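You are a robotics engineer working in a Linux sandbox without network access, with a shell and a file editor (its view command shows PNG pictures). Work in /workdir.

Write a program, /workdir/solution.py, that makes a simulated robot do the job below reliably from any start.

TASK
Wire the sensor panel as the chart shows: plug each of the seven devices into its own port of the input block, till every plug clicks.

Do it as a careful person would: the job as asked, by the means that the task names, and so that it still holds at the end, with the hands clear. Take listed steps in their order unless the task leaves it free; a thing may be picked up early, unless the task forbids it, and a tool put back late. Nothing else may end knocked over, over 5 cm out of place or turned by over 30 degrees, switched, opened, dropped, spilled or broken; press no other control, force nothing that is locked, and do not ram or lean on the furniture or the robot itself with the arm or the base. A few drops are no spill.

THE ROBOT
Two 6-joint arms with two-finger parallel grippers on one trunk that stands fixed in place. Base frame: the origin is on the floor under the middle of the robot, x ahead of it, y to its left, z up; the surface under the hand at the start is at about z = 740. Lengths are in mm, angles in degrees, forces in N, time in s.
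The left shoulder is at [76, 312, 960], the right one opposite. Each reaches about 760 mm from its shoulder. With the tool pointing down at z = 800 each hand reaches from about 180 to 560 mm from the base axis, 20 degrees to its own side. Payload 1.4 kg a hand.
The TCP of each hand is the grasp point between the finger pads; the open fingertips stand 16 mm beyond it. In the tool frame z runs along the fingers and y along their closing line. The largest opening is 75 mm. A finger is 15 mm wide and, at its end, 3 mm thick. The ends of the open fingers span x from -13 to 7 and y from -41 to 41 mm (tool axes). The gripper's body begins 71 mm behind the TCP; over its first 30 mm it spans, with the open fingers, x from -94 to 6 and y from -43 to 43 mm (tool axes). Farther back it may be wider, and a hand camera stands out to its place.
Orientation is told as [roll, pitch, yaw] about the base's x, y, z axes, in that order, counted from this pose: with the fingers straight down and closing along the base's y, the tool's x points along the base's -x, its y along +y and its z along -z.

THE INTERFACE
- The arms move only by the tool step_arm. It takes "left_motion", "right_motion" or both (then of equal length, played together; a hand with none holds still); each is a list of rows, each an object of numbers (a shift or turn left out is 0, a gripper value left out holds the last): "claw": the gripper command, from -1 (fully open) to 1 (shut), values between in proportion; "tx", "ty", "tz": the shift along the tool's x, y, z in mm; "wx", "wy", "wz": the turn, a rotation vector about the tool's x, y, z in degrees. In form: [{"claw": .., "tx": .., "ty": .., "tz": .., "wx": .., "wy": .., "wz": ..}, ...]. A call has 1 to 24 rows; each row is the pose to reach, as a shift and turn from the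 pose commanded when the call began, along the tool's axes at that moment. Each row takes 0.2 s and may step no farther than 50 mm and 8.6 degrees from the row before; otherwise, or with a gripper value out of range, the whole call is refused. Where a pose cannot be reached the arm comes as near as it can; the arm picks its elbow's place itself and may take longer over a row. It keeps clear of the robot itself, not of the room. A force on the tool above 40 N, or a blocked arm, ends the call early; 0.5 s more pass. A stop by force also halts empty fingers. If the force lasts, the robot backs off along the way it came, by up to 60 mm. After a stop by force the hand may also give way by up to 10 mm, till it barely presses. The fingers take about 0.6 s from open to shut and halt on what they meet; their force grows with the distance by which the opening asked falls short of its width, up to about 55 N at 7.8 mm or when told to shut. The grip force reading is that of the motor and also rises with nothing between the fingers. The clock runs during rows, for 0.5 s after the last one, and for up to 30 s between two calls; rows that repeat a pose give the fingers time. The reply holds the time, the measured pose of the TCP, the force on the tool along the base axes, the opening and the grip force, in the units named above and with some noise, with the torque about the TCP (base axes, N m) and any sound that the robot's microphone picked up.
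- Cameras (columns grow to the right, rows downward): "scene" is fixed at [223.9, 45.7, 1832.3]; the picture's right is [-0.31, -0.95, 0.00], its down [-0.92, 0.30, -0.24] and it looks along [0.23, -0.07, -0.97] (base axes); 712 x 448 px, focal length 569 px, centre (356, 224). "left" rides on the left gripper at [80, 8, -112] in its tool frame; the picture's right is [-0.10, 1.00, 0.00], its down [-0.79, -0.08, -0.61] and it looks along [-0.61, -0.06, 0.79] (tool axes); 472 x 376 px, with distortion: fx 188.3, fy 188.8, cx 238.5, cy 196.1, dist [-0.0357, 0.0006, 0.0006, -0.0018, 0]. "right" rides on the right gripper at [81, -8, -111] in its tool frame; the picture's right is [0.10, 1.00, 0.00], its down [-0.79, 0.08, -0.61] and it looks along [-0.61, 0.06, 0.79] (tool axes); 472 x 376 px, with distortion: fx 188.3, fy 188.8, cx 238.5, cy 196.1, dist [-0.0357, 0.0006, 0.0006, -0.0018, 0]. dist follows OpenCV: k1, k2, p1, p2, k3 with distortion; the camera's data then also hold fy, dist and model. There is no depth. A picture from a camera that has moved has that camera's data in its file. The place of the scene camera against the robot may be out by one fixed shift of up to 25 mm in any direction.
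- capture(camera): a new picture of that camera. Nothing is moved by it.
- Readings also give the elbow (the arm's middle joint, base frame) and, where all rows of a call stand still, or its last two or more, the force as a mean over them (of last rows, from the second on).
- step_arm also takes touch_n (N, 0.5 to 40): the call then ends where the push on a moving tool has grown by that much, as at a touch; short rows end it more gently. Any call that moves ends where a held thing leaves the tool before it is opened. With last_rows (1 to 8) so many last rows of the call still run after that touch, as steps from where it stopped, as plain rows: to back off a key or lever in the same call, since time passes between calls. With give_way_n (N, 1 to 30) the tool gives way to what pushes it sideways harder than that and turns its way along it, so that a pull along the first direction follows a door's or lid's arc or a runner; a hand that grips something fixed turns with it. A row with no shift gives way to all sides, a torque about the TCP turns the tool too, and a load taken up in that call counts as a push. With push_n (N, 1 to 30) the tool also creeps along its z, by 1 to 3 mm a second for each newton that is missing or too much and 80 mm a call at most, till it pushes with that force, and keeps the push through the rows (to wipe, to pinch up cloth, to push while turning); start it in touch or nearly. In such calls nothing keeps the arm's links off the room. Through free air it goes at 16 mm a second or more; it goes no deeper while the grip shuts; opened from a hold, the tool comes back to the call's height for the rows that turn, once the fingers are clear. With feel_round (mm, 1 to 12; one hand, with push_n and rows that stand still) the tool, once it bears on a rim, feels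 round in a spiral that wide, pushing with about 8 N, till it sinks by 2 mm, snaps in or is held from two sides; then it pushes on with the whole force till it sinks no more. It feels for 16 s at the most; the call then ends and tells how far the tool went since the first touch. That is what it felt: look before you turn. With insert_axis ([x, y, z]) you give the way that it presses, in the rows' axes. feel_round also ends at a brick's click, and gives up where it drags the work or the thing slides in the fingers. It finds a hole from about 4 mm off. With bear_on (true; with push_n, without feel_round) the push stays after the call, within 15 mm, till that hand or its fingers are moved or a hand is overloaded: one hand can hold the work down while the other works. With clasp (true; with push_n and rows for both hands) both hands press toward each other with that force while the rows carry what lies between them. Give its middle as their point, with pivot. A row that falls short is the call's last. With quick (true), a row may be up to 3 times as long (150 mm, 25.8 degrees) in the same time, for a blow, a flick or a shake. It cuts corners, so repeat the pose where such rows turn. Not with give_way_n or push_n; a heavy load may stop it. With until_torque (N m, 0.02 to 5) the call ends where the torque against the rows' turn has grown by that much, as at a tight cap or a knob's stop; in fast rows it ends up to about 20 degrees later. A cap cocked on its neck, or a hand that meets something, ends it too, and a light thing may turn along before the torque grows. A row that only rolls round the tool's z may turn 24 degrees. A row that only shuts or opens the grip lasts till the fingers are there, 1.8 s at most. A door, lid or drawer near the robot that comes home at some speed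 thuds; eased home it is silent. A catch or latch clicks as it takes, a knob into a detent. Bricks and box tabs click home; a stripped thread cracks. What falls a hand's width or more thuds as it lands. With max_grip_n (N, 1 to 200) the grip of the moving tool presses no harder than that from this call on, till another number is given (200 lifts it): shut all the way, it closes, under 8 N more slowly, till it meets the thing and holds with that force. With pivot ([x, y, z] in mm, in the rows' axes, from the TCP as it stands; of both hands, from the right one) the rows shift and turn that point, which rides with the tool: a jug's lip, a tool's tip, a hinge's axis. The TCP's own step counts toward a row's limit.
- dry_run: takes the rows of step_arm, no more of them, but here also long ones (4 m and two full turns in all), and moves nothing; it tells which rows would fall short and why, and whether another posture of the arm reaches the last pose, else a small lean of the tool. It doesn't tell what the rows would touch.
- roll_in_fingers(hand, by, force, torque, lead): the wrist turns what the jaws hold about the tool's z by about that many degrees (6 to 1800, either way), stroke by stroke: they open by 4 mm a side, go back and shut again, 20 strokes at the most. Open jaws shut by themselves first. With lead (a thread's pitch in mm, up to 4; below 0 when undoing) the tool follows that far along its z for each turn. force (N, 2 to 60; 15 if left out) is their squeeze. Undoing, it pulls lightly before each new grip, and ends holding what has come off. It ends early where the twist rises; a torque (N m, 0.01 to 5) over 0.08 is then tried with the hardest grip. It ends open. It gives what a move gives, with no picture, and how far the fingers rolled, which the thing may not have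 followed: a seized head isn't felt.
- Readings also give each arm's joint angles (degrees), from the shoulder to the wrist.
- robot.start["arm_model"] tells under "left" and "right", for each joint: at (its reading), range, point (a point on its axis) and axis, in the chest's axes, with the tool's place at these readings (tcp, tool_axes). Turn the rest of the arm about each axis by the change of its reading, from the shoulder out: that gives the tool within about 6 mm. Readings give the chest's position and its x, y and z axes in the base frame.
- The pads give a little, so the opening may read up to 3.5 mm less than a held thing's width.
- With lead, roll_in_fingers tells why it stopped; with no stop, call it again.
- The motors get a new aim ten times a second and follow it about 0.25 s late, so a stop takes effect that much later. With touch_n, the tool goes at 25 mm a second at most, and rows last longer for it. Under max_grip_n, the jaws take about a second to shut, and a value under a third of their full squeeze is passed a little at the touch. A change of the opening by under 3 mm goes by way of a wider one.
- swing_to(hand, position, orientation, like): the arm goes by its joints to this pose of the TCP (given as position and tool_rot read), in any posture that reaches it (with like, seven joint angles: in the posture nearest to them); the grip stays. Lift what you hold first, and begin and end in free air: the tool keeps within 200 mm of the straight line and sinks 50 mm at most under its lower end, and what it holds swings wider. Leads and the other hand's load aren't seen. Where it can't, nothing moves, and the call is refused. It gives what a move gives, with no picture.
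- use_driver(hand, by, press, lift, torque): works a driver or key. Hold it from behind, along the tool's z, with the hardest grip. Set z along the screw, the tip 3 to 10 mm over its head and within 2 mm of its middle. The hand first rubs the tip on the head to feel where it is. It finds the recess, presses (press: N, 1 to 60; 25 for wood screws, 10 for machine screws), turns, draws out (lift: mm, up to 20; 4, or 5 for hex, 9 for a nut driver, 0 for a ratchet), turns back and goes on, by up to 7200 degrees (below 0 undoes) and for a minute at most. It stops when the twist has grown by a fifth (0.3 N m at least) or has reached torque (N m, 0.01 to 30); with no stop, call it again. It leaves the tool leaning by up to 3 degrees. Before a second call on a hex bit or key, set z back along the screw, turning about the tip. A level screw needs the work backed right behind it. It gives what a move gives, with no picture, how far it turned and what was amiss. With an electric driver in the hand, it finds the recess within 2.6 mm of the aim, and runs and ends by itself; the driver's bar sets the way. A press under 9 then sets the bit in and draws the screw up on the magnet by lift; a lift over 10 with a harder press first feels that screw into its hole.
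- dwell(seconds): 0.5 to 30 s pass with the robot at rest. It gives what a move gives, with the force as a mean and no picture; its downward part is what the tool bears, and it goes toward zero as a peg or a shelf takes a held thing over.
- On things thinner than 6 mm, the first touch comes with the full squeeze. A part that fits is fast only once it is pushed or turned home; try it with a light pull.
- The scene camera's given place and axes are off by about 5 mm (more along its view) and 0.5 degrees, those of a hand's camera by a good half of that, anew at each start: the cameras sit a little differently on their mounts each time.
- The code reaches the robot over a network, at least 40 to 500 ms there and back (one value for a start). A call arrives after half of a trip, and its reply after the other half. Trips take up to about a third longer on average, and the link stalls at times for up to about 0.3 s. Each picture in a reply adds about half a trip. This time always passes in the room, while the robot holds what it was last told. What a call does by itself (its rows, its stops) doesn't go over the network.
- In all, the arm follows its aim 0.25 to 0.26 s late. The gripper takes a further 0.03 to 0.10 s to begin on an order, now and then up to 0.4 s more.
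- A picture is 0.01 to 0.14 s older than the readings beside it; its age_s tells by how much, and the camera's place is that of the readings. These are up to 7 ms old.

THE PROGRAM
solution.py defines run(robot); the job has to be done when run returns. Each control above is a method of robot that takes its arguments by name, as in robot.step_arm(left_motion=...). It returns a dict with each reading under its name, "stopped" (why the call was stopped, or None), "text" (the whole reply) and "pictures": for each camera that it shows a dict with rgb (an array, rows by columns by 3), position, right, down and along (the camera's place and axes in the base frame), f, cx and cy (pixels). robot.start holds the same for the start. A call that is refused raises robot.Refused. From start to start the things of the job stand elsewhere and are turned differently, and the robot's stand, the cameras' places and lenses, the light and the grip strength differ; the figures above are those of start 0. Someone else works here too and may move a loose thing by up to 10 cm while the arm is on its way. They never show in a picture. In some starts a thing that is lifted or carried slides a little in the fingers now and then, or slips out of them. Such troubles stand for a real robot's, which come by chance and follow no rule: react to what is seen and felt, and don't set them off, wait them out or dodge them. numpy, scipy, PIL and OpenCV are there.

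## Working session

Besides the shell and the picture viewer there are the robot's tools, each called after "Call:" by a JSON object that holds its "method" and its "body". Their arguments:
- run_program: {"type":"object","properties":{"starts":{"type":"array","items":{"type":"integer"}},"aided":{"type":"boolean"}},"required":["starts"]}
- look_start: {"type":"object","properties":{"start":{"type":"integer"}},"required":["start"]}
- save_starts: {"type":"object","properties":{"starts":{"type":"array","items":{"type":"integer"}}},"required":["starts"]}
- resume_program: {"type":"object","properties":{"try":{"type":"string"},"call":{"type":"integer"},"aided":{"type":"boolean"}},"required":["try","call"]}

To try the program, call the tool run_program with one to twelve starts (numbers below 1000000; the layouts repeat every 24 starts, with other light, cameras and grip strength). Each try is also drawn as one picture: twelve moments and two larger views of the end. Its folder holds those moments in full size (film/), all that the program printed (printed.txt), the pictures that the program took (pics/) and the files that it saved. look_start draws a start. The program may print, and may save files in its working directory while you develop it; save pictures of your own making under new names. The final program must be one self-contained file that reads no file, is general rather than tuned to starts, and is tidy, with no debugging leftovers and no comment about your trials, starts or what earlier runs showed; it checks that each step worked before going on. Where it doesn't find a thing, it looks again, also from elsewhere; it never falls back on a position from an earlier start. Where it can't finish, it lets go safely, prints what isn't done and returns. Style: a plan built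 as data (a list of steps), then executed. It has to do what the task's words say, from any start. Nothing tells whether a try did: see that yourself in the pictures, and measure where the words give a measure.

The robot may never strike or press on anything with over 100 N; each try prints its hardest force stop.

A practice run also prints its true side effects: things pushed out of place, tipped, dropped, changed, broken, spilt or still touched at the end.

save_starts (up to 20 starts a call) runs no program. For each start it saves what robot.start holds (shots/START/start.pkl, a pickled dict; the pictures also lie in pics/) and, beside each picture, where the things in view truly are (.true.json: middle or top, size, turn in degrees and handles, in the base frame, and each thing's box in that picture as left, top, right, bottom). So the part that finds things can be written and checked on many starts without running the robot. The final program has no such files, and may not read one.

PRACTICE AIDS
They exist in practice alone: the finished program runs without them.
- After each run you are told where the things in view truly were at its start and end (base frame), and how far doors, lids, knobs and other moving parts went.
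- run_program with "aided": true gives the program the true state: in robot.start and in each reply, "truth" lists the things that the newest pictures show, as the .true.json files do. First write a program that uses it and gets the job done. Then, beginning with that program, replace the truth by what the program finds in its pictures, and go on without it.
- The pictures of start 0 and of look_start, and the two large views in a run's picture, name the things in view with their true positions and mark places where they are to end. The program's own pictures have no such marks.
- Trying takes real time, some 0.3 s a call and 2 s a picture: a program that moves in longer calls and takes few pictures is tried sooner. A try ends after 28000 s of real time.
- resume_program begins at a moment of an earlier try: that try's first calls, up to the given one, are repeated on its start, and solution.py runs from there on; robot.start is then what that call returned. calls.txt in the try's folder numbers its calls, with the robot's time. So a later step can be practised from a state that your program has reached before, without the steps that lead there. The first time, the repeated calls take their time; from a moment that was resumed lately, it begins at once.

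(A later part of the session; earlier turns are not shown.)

```bash
cd /workdir; ls; ls src dev tmp runs; wc -l src/*.py; cat src/0_head.py src/1_job_data.py src/a_geometry.py
```

```text
dev
pics
runs
shots
solution.py
src
start0
tmp
dev:
arm.py
base.py
cam0.py
data.py
exp1.py
exp2.py
exp3.py
exp4.py
exp5.py
exp6.py
kin.py
lib.py
new.py
sheet.py
vis.py
zoom.py

runs:
003_start23
004_start16
005_start15
005_start16
006_start16
007_start16
008_start16
009_start0
009_start1
009_start13
009_start14
009_start21
009_start3
009_start4
009_start5

src:
0_head.py
1_job_data.py
a_geometry.py
b_view.py
c_panel.py
d_hand.py
e_plugs.py
f_chain.py
g_arm.py

tmp:
a.png
arm.py
b.png
ba.pkl
ba.py
blobs.py
c.png
ct.pkl
fitm.py
fr.py
kp.py
locks.pkl
m0.png
m1.png
m2.png
m3.png
m4.png
m5.png
meas.py
mont.py
plugs.pkl
reach.py
t.py
t1.py
t10.py
t2.py
t3.py
t4.py
t5.py
t6.py
t7.py
t8.py
t9.py
tr.py
tr16.pkl
z.py
z0.png
z1.png
z2.png
    9 src/0_head.py
    5 src/1_job_data.py
   80 src/a_geometry.py
  148 src/b_view.py
   91 src/c_panel.py
   52 src/d_hand.py
  186 src/e_plugs.py
   42 src/f_chain.py
  184 src/g_arm.py
  797 total
import functools
import itertools
import math
from dataclasses import dataclass, field

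import cv2
import numpy as np
from scipy.spatial.distance import cdist
from scipy.spatial.transform import Rotation

# The chart's rows: device, port. Far ports come first, so that the hand never has to reach past a plugged lead.
WIRING = [('NETWORK', 'NET'), ('SUPPLY', '24 V'), ('BIN B', '1'), ('VACUUM', '2'), ('BIN A', '3'), ('BIN C', '5'), ('NEST', '6')]

TABLE_Z, AHEAD, MAX_GAP = 740.0, 460.0, 75.0


# ---------------------------------------------------------------- geometry

UP = np.array([0.0, 0.0, 1.0])
DOWN_POSE = np.diag([-1.0, 1.0, -1.0])


def unit(v):
    v = np.asarray(v, float)
    return v / (np.linalg.norm(v, axis=-1, keepdims=True) + 1e-12)


def rot(axis, degrees):
    return cv2.Rodrigues(unit(axis) * math.radians(degrees))[0]


def rotvec(R):
    return Rotation.from_matrix(R).as_rotvec()


def pose(R, p):
    T = np.eye(4)
    T[:3, :3], T[:3, 3] = R, p
    return T


def inv(T):
    return pose(T[:3, :3].T, -T[:3, :3].T @ T[:3, 3])


def placed(T, points):
    return np.asarray(points, float) @ T[:3, :3].T + T[:3, 3]


def shifted(T, by):
    return pose(T[:3, :3], T[:3, 3] + by)


def nudged(T, d):
    """T shifted by d[:3] (mm) and turned about its own origin by d[3:] (radians), in the outer axes."""
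    return pose(cv2.Rodrigues(np.asarray(d[3:], float))[0] @ T[:3, :3], T[:3, 3] + d[:3])


def difference(A, B):
    """The nudge that takes A to B."""
    return np.r_[B[:3, 3] - A[:3, 3], rotvec(B[:3, :3] @ A[:3, :3].T)]


def between(A, B, share):
    return nudged(A, share * difference(A, B))


def apart(A, B):
    """Distance (mm) and angle (degrees) between two poses."""
    d = difference(A, B)
    return np.linalg.norm(d[:3]), math.degrees(np.linalg.norm(d[3:]))


def squared_up(columns):
    u, _, vt = np.linalg.svd(np.array(columns, float).T)
    return u @ vt


def tool_axes(yaw, tilt):
    """At yaw 0 the hand's camera is on the robot's side of the fingers; a positive tilt lowers it."""
    return rot(UP, yaw) @ rot([0, 1, 0], -tilt) @ DOWN_POSE


def heading(degrees, rise=0.0):
    a, b = np.broadcast_arrays(np.radians(degrees), np.radians(rise))
    return np.stack([np.cos(a) * np.cos(b), np.sin(a) * np.cos(b), np.sin(b)], -1)


def grid(*ranges):
    return np.stack(np.meshgrid(*ranges, indexing='ij'), -1).reshape(-1, len(ranges)).astype(float)


def ramp(value, low, high):
    return np.clip((value - low) / (high - low), 0, 1)
```

```bash
cd /workdir; cat src/b_view.py src/c_panel.py
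```

```text
# ---------------------------------------------------------------- pictures

def sample(image, uv):
    flat = uv.reshape(-1, 2).astype(np.float32)
    n = len(flat)
    flat = np.concatenate([flat, np.zeros((1024 - n % 1024, 2), np.float32)]).reshape(-1, 1024, 2)
    out = cv2.remap(image, flat, None, cv2.INTER_LINEAR, borderMode=cv2.BORDER_REPLICATE)
    return out.reshape((-1,) + image.shape[2:])[:n].reshape(uv.shape[:-1] + image.shape[2:])


class View:
    """A picture and the pose T of its camera (camera axes: right, down, along)."""

    def __init__(self, picture):
        self.rgb = np.asarray(picture['rgb'])[:, :, :3].astype(np.float32)
        self.height, self.width = self.rgb.shape[:2]
        self.focus = np.array([picture['f'], picture.get('fy', picture['f'])])
        self.centre = np.array([picture['cx'], picture['cy']])
        self.distortion = [float(k) for k in picture.get('dist', [0] * 5)]
        self.told = pose(squared_up([picture['right'], picture['down'], picture['along']]), picture['position'])
        self.T = self.told
        self.blind = np.zeros((self.height, self.width), bool)
        r, g, b = np.moveaxis(self.rgb, 2, 0)
        total = r + g + b + 40
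        self.channel = {'light': 0.5 * np.log(total), 'yellow': (r + g - 2 * b) / total, 'green': 3 * (g - r) / total}
        table = b[self.channel['yellow'] < -0.09]
        self.table_level = float(np.median(table)) if len(table) > 3000 else None
        self.tints = {}

    def project(self, points, T=None):
        T = self.T if T is None else T
        Q = (np.asarray(points, float) - T[:3, 3]) @ T[:3, :3]
        z = np.maximum(Q[..., 2], 1e-3)
        x, y = np.clip(Q[..., 0] / z, -2.5, 2.5), np.clip(Q[..., 1] / z, -2.5, 2.5)
        k1, k2, p1, p2, _ = self.distortion
        r2 = np.minimum(x * x + y * y, 6.0)
        g = 1 + k1 * r2 + k2 * r2 * r2
        x, y = x * g + 2 * p1 * x * y + p2 * (r2 + 2 * x * x), y * g + p1 * (r2 + 2 * y * y) + 2 * p2 * x * y
        return np.stack([x, y], -1) * self.focus + self.centre

    def shows(self, uv):
        u, v = np.round(uv[..., 0]).astype(int), np.round(uv[..., 1]).astype(int)
        inside = (u >= 2) & (u < self.width - 2) & (v >= 2) & (v < self.height - 2)
        return inside & ~self.blind[np.clip(v, 0, self.height - 1), np.clip(u, 0, self.width - 1)]

    def cover(self, bodies, grow, T=None):
        """Mask of the convex bodies (each a set of points), grown by so many pixels."""
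        T = self.T if T is None else T
        mask = np.zeros(self.blind.shape, np.uint8)
        for body in bodies:
            uv = self.project(body[(body - T[:3, 3]) @ T[:3, 2] > 5], T)
            if len(uv) > 2:
                cv2.fillConvexPoly(mask, cv2.convexHull(np.round(uv).astype(np.int32)), 1)
        return cv2.dilate(mask, cv2.getStructuringElement(cv2.MORPH_ELLIPSE, (2 * grow + 1,) * 2)) > 0


class Outline:
    """Points on the edges of a known body; a camera's pose is found by laying them on a picture's edges."""

    def __init__(self):
        self.rows, self.boxes = [], []

    def add(self, point, along, out, channel, sign, faces=(UP, -UP), part=''):
        """`sign` is 1 where the channel is higher inside the body, -1 where it is lower, 0 where either may be."""
        self.rows.append((point, along, out, *faces, channel, sign, part))

    def add_box(self, low, high, channel, sign, spacing):
        low, high, eye = np.array(low, float), np.array(high, float), np.eye(3)
        self.boxes.append((low, high))
        for i, sj, sk in itertools.product(range(3), (-1, 1), (-1, 1)):
            face_j, face_k = sj * eye[(i + 1) % 3], sk * eye[(i + 2) % 3]
            count = round((high[i] - low[i]) / spacing)
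            for step in range(1, count):
                point = (low + high) / 2 + (high - low) * ((step / count - 0.5) * eye[i] + (face_j + face_k) / 2)
                self.add(point, eye[i], face_j + face_k, channel, sign, (face_j, face_k))

    def add_dark_disc(self, centre, radius, part=''):
        for out in heading(np.arange(0, 360, 30)):
            self.add(centre + radius * out, np.cross(UP, out), out, 'light', -1, part=part)

    def finish(self):
        (self.point, self.along, self.out, self.face1, self.face2,
         self.channel, self.sign, self.part) = (np.array(column) for column in zip(*self.rows))
        return self

    def distance(self, points):
        """From the body's boxes; below zero inside one."""
        low, high = np.moveaxis(np.array(self.boxes), 1, 0)
        beyond = np.maximum(low - points[:, None], points[:, None] - high)
        return (np.linalg.norm(np.maximum(beyond, 0), axis=2) + np.minimum(beyond.max(2), 0)).min(1)

    def hides(self, eye, points):
        ray = eye - points
        ray = np.where(np.abs(ray) < 1e-6, 1e-6, ray)
        hidden = np.zeros(points.shape[:-1], bool)
        for low, high in self.boxes:
            a, b = (low + 0.3 - points) / ray, (high - 0.3 - points) / ray
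            enter, leave = np.minimum(a, b).max(-1), np.maximum(a, b).min(-1)
            hidden |= (enter < leave) & (leave > 0) & (enter < 1)
        return hidden

    def match(self, view, T, reach, without=()):
        """The points in sight, their pixels and normals, how far off along these an edge is seen, and whether one is."""
        ray = unit(T[:3, 3] - self.point)
        f1, f2 = (ray * self.face1).sum(1), (ray * self.face2).sum(1)
        use = np.where(self.sign == 0, np.maximum(f1, f2) > 0.05, (f1 * f2 < 0) & (np.maximum(f1, f2) > 0.2))
        uv = view.project(self.point, T)
        use &= view.shows(uv) & (ray @ T[:3, 2] < -0.3) & ~np.isin(self.part, list(without))
        use[use] = ~self.hides(T[:3, 3], self.point[use])
        index, uv = np.flatnonzero(use), uv[use]
        normal = unit(view.project(self.point[index] + 0.5 * self.along[index], T) - uv)[:, ::-1] * [1, -1]
        normal *= np.sign(((view.project(self.point[index] + 0.5 * self.out[index], T) - uv) * normal).sum(1))[:, None]
        steps = np.arange(-reach - 1.5, reach + 1.6, 0.5)
        spots = uv[:, None] + normal[:, None] * steps[:, None]
        profile = np.zeros(spots.shape[:2], np.float32)
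        for name, image in view.channel.items():
            rows = self.channel[index] == name
            profile[rows] = sample(image, spots[rows])
        drop, sign = profile[:, :-4] - profile[:, 4:], self.sign[index][:, None]
        drop = np.where(sign == 0, np.abs(drop), drop * sign)
        middle = drop[:, 1:-1]
        peak = (middle >= drop[:, :-2]) & (middle > drop[:, 2:]) & (middle > 0.045)
        score = peak * np.sqrt(np.abs(middle)) * (1 - 0.5 * (steps[3:-3] / reach) ** 2)
        i, k = np.arange(len(index)), score.argmax(1)
        a, b, c = drop[i, k], drop[i, k + 1], drop[i, k + 2]
        offset = steps[k + 3] + 0.25 * (a - c) / np.minimum(a - 2 * b + c, -1e-6)
        return index, uv, normal, offset, (score[i, k] > 0) & view.shows(spots[i, k + 3])

    def track(self, view, T, reaches, spread, without=()):
        """The fitted camera pose, the share of edge points that it explains, and its information matrix."""
        start, prior = T, np.repeat(spread, 3) ** -2.0
        for reach in reaches:
            index, uv, normal, offset, found = self.match(view, T, reach, without)
            if found.sum() < 25:
                return start, 0.0, np.zeros((6, 6))
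            points, seen, normal = self.point[index[found]], (uv + normal * offset[:, None])[found], normal[found]
            now = view.project(points, T)
            error = ((seen - now) * normal).sum(1)
            J = np.stack([((view.project(points, nudged(T, d)) - now) * normal).sum(1) for d in np.eye(6) * 1e-4], 1) * 1e4
            moved, step = difference(start, T), np.zeros(6)
            for _ in range(4):
                weight = 0.5 / (1 + ((error - J @ step) / max(0.4, 0.25 * reach)) ** 2) ** 2
                information = J.T @ (J * weight[:, None])
                step = np.linalg.solve(information + np.diag(prior), J.T @ (weight * error) - prior * moved)
            T = nudged(T, step)
        return T, float((np.abs(error - J @ step) < 0.8).sum() / len(index)), information


# ---------------------------------------------------------------- the panel
# Panel frame: origin on the table under the panel's middle, x away from the robot, y to the left.

PLATE, BLOCK = (104.6, 184.5), (95.2, 51.5)        # half sizes
DEVICE_HALF_WIDTH, DEVICE_FROM, DEVICE_TO = 14.9, 113.0, 181.5
PLATE_TOP = 8.3
BOX_TOP, SOCKET_TOP = PLATE_TOP + 22.0, PLATE_TOP + 27.6
DEVICE_SOCKET_Y, PORT_Y = 127.9, 21.0
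BORE = {'yellow': 4.2, 'green': 5.05, 'black': 5.9}
DEVICES = {'NETWORK': (72, 1, 'green'), 'BIN A': (24, 1, 'yellow'), 'BIN B': (-24, 1, 'yellow'), 'BIN C': (-72, 1, 'yellow'),
           'SUPPLY': (72, -1, 'black'), 'NEST': (24, -1, 'yellow'), 'VACUUM': (-24, -1, 'yellow')}
PORTS = {'NET': (72, 1, 'green'), '1': (24, 1, 'yellow'), '3': (-24, 1, 'yellow'), '5': (-72, 1, 'yellow'),
         '24 V': (72, -1, 'black'), '2': (24, -1, 'yellow'), '6': (-72, -1, 'yellow')}
SOCKETS = {name: np.array([x, side * y, SOCKET_TOP])
           for table, y in ((DEVICES, DEVICE_SOCKET_Y), (PORTS, PORT_Y)) for name, (x, side, _) in table.items()}
CAP = np.array([-24, -PORT_Y, PLATE_TOP + 32.7])


def device_box(name):
    x, side, _ = DEVICES[name]
    near, far = sorted([side * DEVICE_FROM, side * DEVICE_TO])
    return np.array([x - DEVICE_HALF_WIDTH, near, PLATE_TOP]), np.array([x + DEVICE_HALF_WIDTH, far, BOX_TOP])


def panel_outline():
    outline = Outline()
    outline.add_box([-PLATE[0], -PLATE[1], 0], [*PLATE, PLATE_TOP], 'yellow', 1, 5)
    outline.add_box([-BLOCK[0], -BLOCK[1], PLATE_TOP], [*BLOCK, BOX_TOP], 'light', 0, 5)
    for name, (x, side, colour) in DEVICES.items():
        channel, sign = ('light', -1) if colour == 'black' else (colour, 1)
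        outline.add_box(*device_box(name), channel, sign, 4)
        for edge, y in itertools.product((-1, 1), np.linspace(145, 177, 8)):
            outline.add([x + 8.3 * edge, side * y, BOX_TOP + 0.2], [0, 1, 0], [edge, 0, 0], channel, -sign)
    for name, (_, _, colour) in {**DEVICES, **PORTS}.items():
        outline.add_dark_disc(SOCKETS[name], BORE[colour], name)
    outline.add_dark_disc(CAP, 9.1)
    for x, y in itertools.product((-96, 96), (-90, 90)):
        outline.add_dark_disc(np.array([x, y, PLATE_TOP]), 3.35)
    return outline.finish()


PANEL = panel_outline()


def panel_pattern(points):
    """Weights of table, yellow and green at these points of the panel's plan."""
    x, y = points[..., 0], points[..., 1]
    beyond = np.maximum(np.abs(x) - PLATE[0], np.abs(y) - PLATE[1])
    weights = np.stack([np.where(beyond < 0, -1.0, 0.5 * (beyond < 25)), -1.0 * (beyond < 0), 0.0 * x], -1)
    for name, (_, _, colour) in DEVICES.items():
        low, high = device_box(name)
        if colour != 'black':
            weights[(x > low[0]) & (x < high[0]) & (y > low[1]) & (y < high[1]), 1 if colour == 'yellow' else 2] = 3.0
    return weights.astype(np.float32)


def find_panel(view, table_z):
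    """Searches a whole picture for the panel. Gives the camera's pose in the panel frame, share and information."""
    cell, eye = 4.0, view.told[:3, 3]
    xs, ys = eye[0] + np.arange(-500, 501, cell), eye[1] + np.arange(-600, 601, cell)
    uv = view.project(grid(xs, ys, [table_z + 0.7 * BOX_TOP]).reshape(len(xs), len(ys), 3), view.told)
    yellow, green = sample(view.channel['yellow'], uv), sample(view.channel['green'], uv)
    plan = np.dstack([ramp(-yellow, 0.08, 0.16), ramp(yellow, 0.25, 0.45), ramp(green, 0.3, 0.5) * (yellow > -0.1)])
    plan = (plan * view.shows(uv)[..., None]).astype(np.float32)
    span = np.arange(-232, 233, cell)
    cells = grid(span, span, [0]).reshape(len(span), len(span), 3)
    guesses = []
    for turn in range(-32, 33, 4):
        score = cv2.matchTemplate(plan, panel_pattern(cells @ rot(UP, turn)), cv2.TM_CCORR)
        i, j = np.unravel_index(score.argmax(), score.shape)
        guesses.append((score[i, j], turn, xs[i] - span[0], ys[j] - span[0]))
    _, turn, x, y = max(guesses)
    return lock_on_panel(view, inv(pose(rot(UP, turn), [x, y, table_z])) @ view.told)


def lock_on_panel(view, T, without=()):
    """Fits the panel's outline from a rough pose, starting again from poses near it until the fit is clear."""
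    random = np.random.default_rng(0)
    in_sight = PANEL.point[view.shows(view.project(PANEL.point, T))]
    middle = pose(np.eye(3), in_sight.mean(0) if len(in_sight) else np.zeros(3))
    best = (T, 0.0, np.zeros((6, 6)))
    for attempt in range(16):
        jolt = random.normal(size=6) * [5, 5, 8, 0.05, 0.05, 0.03] * (attempt > 0)
        guess = nudged(middle, jolt) @ inv(middle) @ (best[0] if attempt % 2 else T)
        fit = PANEL.track(view, guess, [12, 12, 10, 8, 8, 6, 6, 5, 4, 3, 2, 2], (20, 0.08), without)
        best = max(best, fit, key=lambda fit: fit[1])
        if best[1] > 0.7:
            break
    return best
```

```bash
cd /workdir; cat src/d_hand.py src/e_plugs.py
```

```text
# ---------------------------------------------------------------- the hand's shape (tool frame)

PAD = np.array([0.0, 0.0, 11.0])        # the point between the pads that is put on a plug's axis
FINGER_Z = [-52, -40, -32, -25, -20, -12, -8, 0, 3, 13, 16]
FINGER_BACK = [-92, -48, -36, -31.8, -28.8, -24, -21.7, -16.5, -14.6, -5.2, -3]     # x of the slanted edge
FINGER_THICKNESS = [25, 19.2, 15.9, 12.9, 10.8, 7.4, 6.6, 5.1, 4.6, 2.8, 2.5]
FINGER_FRONT = 7.0      # x of the straight edge, on the camera's side


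def hand_silhouette(gap):
    """Convex pieces of the gripper that its own camera sees."""
    def piece(outline, side=1, offset=0.0):
        return np.array([[FINGER_FRONT, side * (offset + y), z] for y, z in outline], float)
    pieces = [piece([(-37, -63), (37, -63), (38, -90), (20, -101), (20, -112), (-20, -112), (-20, -101), (-38, -90)])]
    for side in (-1, 1):
        pieces.append(np.vstack([piece([(0, 16), (3, 16), (7.4, -12), (0, -12)], side, gap / 2), [-25, side * gap / 2, -12]]))
        pieces.append(np.vstack([piece([(0, -12), (7.4, -12), (21, -42), (25, -62), (10, -80), (0, -80)], side, gap / 2),
                                 [[-25, side * gap / 2, -12], [-60, side * gap / 2, -60]]]))
    return pieces


def finger_outline(gap):
    outline, faces = Outline(), ([1, 0, 0], [-1, 0, 0])
    for side in (-1, 1):
        def outer(z):
            return np.array([FINGER_FRONT, side * (gap / 2 + np.interp(z, FINGER_Z, FINGER_THICKNESS)), z])

        def inner(z):
            return np.array([np.interp(z, FINGER_Z, FINGER_BACK), side * gap / 2, z])

        for edge, out, lowest in ((outer, side, -39), (inner, -side, -31)):
            for z in np.arange(lowest, 13, 1.5):
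                outline.add(edge(z), unit(edge(z + 0.3) - edge(z - 0.3)), [0, out, 0], 'light', -1, faces)
        for y in (0.3, 0.8, 1.3):
            outline.add([FINGER_FRONT, side * (gap / 2 + y), 14.6], [0, 1, 0], UP, 'light', -1, faces)
    return outline.finish()


@functools.lru_cache
def hand_balls(gap):
    """Balls (x, y, z, radius) that fill the fingers, the gripper's body, the wrist and the camera on its stalk."""
    balls = [[x, y, z, 12] for x, y, z in grid([-82, -57, -32, -6], [-31, -10, 10, 31], [-76, -95])]
    balls += [[-44, 0, -130, 35], [-44, 0, -167, 45], [-44, 0, -230, 45], [87, -6, -119, 15], [87, 6, -119, 15]]
    balls += [[x, 0, -128, 10] for x in (5, 25, 45, 65)]
    for side, z in itertools.product((-1, 1), (16, 13, 8, 3, -4, -12, -22, -32, -42, -52)):
        back, thickness = np.interp(z, FINGER_Z, FINGER_BACK), np.interp(z, FINGER_Z, FINGER_THICKNESS)
        for x in np.linspace(back, FINGER_FRONT, 2 + int((FINGER_FRONT - back) / 12)):
            taper = np.interp(x, [back, FINGER_FRONT], [0.6, 1])
            balls += [[x, side * (gap / 2 + y), z, 0] for y in (0, thickness * taper)]
    return np.array(balls, float)


# ---------------------------------------------------------------- plugs and cables

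PLUG_LENGTH, BODY_FROM, BODY_TO, BODY_RADIUS, REST_HEIGHT = 54.0, 22.0, 40.0, 7.6, 8.0
CABLE_RADIUS, CABLE_LENGTH = 2.3, 295.0


def plug_radius(back):
    """Radius of a plug so far behind its tip: nose, nut, coloured body, taper, cable."""
    return np.interp(back, [0, 10.9, 11, BODY_FROM - 0.1, BODY_FROM, BODY_TO, PLUG_LENGTH], [5, 5, 9, 9, BODY_RADIUS, BODY_RADIUS, CABLE_RADIUS + 0.5])


def plug_probes():
    """Places on and beside a plug (back from the tip, sideways), and whether they should have its colour."""
    probes = []
    for back in np.arange(25, 53, 3.0):
        radius = plug_radius(back)
        probes += [(back, side * (radius - 1.5), 1) for side in (-1, 1)] + [(back, side * (radius + 1.5), -1) for side in (-1, 1)]
    for side in (-4.5, -1.5, 1.5, 4.5):
        probes += [(BODY_FROM + step, side, 1) for step in (1.5, 3.5)] + [(BODY_FROM - step, side, -1) for step in (1.5, 3.5)]
    probes += [(back, 0, 1) for back in (30, 38, 46, 55)] + [(back, side * 12, -1) for back in (28, 42) for side in (-1, 1)]
    return np.array(probes).T


PROBE_BACK, PROBE_SIDE, PROBE_SIGN = plug_probes()
PROBE_RISE = np.sqrt(np.maximum(plug_radius(np.maximum(PROBE_BACK, BODY_FROM)) ** 2 - PROBE_SIDE ** 2, 0)) * (PROBE_BACK < BODY_FROM + 4)


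@dataclass
class Plug:
    colour: str
    tip: np.ndarray
    axis: np.ndarray        # the way the nose points
    score: float = 0.0

    def at(self, back):
        return self.tip - np.multiply.outer(back, self.axis)


def tint(view, colour, widened=False):
    """Per pixel: 0.5 where it has this colour, -0.5 where it has not; and whether the pixel can tell."""
    if (colour, widened) not in view.tints:
        r, g, b = np.moveaxis(view.rgb, 2, 0)
        if colour == 'yellow':
            level = ramp(view.channel['yellow'], 0.05, 0.5)
        elif colour == 'green':
            level = ramp((g - np.maximum(r, 0.8 * b)) / (r + g + b + 40), 0.02, 0.18)
        else:
            level = 1 - ramp((view.rgb.max(2) + 1.5 * np.maximum(b - r, 0)) / view.table_level, 0.4, 0.8)
        alike = [device_box(name) for name in DEVICES if colour in (DEVICES[name][2], 'black')]
        alike += [PANEL.boxes[1]] * (colour == 'black')
        known = ~view.blind & ~(view.cover([grid(*zip(low, high + [0, 0, 4])) for low, high in alike], 2) & (level > 0.2))
        known[[0, -1]] = known[:, [0, -1]] = False
        level = cv2.dilate(level * known, np.ones((3, 3))) if widened else level
        view.tints[colour, widened] = np.dstack([(level - 0.5) * known, known]).astype(np.float32)
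    return view.tints[colour, widened]


def probe_plugs(view, colour, tips, axes):
    """How well each probe of each supposed plug agrees with the picture, and whether it is in sight."""
    toward = view.T[:3, 3] - (tips - 30 * axes)
    side = unit(np.cross(axes, toward))
    points = (tips[:, None] - PROBE_BACK[:, None] * axes[:, None] + PROBE_SIDE[:, None] * side[:, None]
              + PROBE_RISE[:, None] * np.cross(side, axes)[:, None])
    seen = sample(tint(view, colour), view.project(points))
    clear = ~PANEL.hides(view.T[:3, 3], tips - 30 * axes)[:, None]
    return 2 * seen[..., 0] * PROBE_SIGN * clear, seen[..., 1] * clear


def plug_evidence(views, colour, tips, axes):
    """Agreement (up to 1) of the probes on each plug and of those beside it; what few pictures show counts for less."""
    groups = np.stack([PROBE_SIGN > 0, PROBE_SIGN < 0], 1).astype(np.float32)
    agreement, count = 0.0, 0.3 * groups.sum(0)
    for view in views:
        agrees, known = probe_plugs(view, colour, tips, axes)
        agreement, count = agreement + agrees @ groups, count + known @ groups
    return agreement / count


def plug_score(views, plug):
    evidence = plug_evidence(views, plug.colour, plug.tip[None], plug.axis[None])
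    return float(min(evidence.mean(), evidence.min() + 0.25))


def climb(score, start, spread, rounds=9, count=160):
    """Cross-entropy search for the highest score near `start`."""
    random = np.random.default_rng(0)
    mean, covariance = np.array(start, float), np.diag(np.square(spread))
    for _ in range(rounds):
        trials = random.multivariate_normal(mean, covariance, count)
        best = trials[np.argsort(score(trials))[-count // 8:]]
        covariance = 0.25 * covariance + 0.75 * (best - mean).T @ (best - mean) / len(best)
        mean = best.mean(0)
    return mean


def fit_plug(views, plug, shift=3.0, turn=8.0):
    """The plug's pose refined against the pictures. It can't lie in the table, and mostly lies on it."""
    def unpack(trials):
        axes = heading(trials[:, 3], trials[:, 4])
        return trials[:, :3] + 30 * axes, axes

    def score(trials):
        tips, axes = unpack(trials)
        lowest = np.min([tips[:, 2] - back * axes[:, 2] - radius for back, radius in ((2, 4), (12, 8), (36, 7.6))], 0)
        return plug_evidence(views, plug.colour, tips, axes).mean(1) - 0.006 * np.minimum(np.abs(lowest), 4 - np.minimum(lowest, 0))

    start = [*plug.at(30), math.degrees(math.atan2(plug.axis[1], plug.axis[0])), math.degrees(math.asin(plug.axis[2]))]
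    tips, axes = unpack(climb(score, start, [shift] * 3 + [turn] * 2)[None])
    fitted = Plug(plug.colour, tips[0], axes[0])
    fitted.score = plug_score(views, fitted)
    return fitted


def is_credible(views, plug):
    """A loose plug is seen from two places, rests on something, and a cable leaves it."""
    spine = plug.at(np.arange(2, PLUG_LENGTH, 5))
    room = np.minimum(PANEL.distance(spine), spine[:, 2]) - plug_radius(np.arange(2, PLUG_LENGTH, 5))
    return (plug.score > 0.3 and -4 < room.min() < 14 and sum(plug_score([view], plug) > 0.25 for view in views) >= 2
            and cable_evidence(views, plug.colour, plug.at(np.array([56.0, 60, 64]))).mean() > 0.1)


def find_plugs(views, colour, area):
    """The loose plugs of one colour over these points (x, y) of the table."""
    seeds = np.vstack([np.c_[area, np.full(len(area), z)] for z in np.arange(REST_HEIGHT, 50, 5.5)])
    cross = np.array([[0, 0, 0], [4.5, 0, 0], [-4.5, 0, 0], [0, 4.5, 0], [0, -4.5, 0]])
    for offsets, needed in ((cross[:1], 0.1), (cross, 0.15)):
        seen = sum(sample(tint(view, colour), view.project(seeds[:, None] + offsets)).mean(1) for view in views)
        level = seen[:, 0] / (seen[:, 1] + 0.5)
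        seeds, level = seeds[level > needed], level[level > needed]
    seeds = seeds[np.argsort(-level)]
    seeds = seeds[PANEL.distance(seeds) > 5]
    axes = heading(*grid(np.arange(0, 360, 15), [0, -22]).T)
    guesses = []
    while len(seeds) and len(guesses) < 150:
        scores = plug_evidence(views, colour, seeds[0] + 32 * axes, axes).mean(1)
        guesses.append(Plug(colour, seeds[0] + 32 * axes[scores.argmax()], axes[scores.argmax()], scores.max()))
        seeds = seeds[np.linalg.norm(seeds - seeds[0], axis=1) > 6]
    plugs = []

    def is_new(plug):
        return all(np.linalg.norm(other.at(np.arange(20, 50, 4)) - plug.at(32), axis=1).min() > 11 for other in plugs)

    for guess in sorted(guesses, key=lambda plug: -plug.score)[:40]:
        if guess.score > 0.2 and is_new(guess):
            plug = fit_plug(views, guess)
            if is_new(plug) and is_credible(views, plug):
                plugs.append(plug)
    return plugs


def cable_evidence(views, colour, points):
    """Above zero where the pictures agree that a cable of this colour may be."""
    total, count = 0.0, 0.0
    for view in views:
        level, known = sample(tint(view, colour, widened=True), view.project(points)).T
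        known = known * ~PANEL.hides(view.T[:3, 3], points)
        total, count = total + known * np.clip(4 * level + 0.6, -1.4, 1.0), count + known
    return total / np.maximum(count, 3)


def trace_cable(views, plug, others):
    """Follows a plug's cable through the pictures. Gives (evidence, path) for each of the other plugs it may end at."""
    step, width = 7.0, 120
    bends = np.vstack([[0, 0], 0.2 * heading(np.arange(0, 360, 60))[:, :2], 0.45 * heading(np.arange(0, 360, 30))[:, :2]])
    paths, ways, scores = plug.at(PLUG_LENGTH) + grid(*[[-1.5, 0, 1.5]] * 3)[:, None], np.tile(-plug.axis, (27, 1)), np.zeros(27)
    endings = {}
    for count in range(1, int((CABLE_LENGTH + 30) / step)):
        across = unit(np.cross(ways, [0.01, 0.02, 1]))
        turned = unit(ways[:, None] + bends[:, :1] * across[:, None] + bends[:, 1:] * np.cross(ways, across)[:, None]).reshape(-1, 3)
        parent = np.repeat(np.arange(len(ways)), len(bends))
        points = paths[parent, -1] + step * turned
        points[:, 2] = np.maximum(points[:, 2], CABLE_RADIUS)
        turned = unit(points - paths[parent, -1])
        total = scores[parent] + cable_evidence(views, plug.colour, points) - 2.5 * ((turned - ways[parent]) ** 2).sum(1)
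        order = np.argsort(-total)
        cells = np.round(points[order] / 3.5) @ [1e6, 1e3, 1]
        keep = order[np.sort(np.unique(cells, return_index=True)[1])[:width]]
        paths, ways, scores = np.concatenate([paths[parent[keep]], points[keep, None]], 1), turned[keep], total[keep]
        if count * step > CABLE_LENGTH - 35:
            for number, other in enumerate(others):
                arrived = (np.linalg.norm(paths[:, -1] - other.at(PLUG_LENGTH), axis=1) < 7) & (ways @ other.axis > 0.6)
                if other is not plug and arrived.any() and scores[arrived][0] / count > endings.get(number, (-9,))[0]:
                    endings[number] = (scores[arrived][0] / count, paths[arrived][0])
    return endings, (scores[0] / count, paths[0])
```

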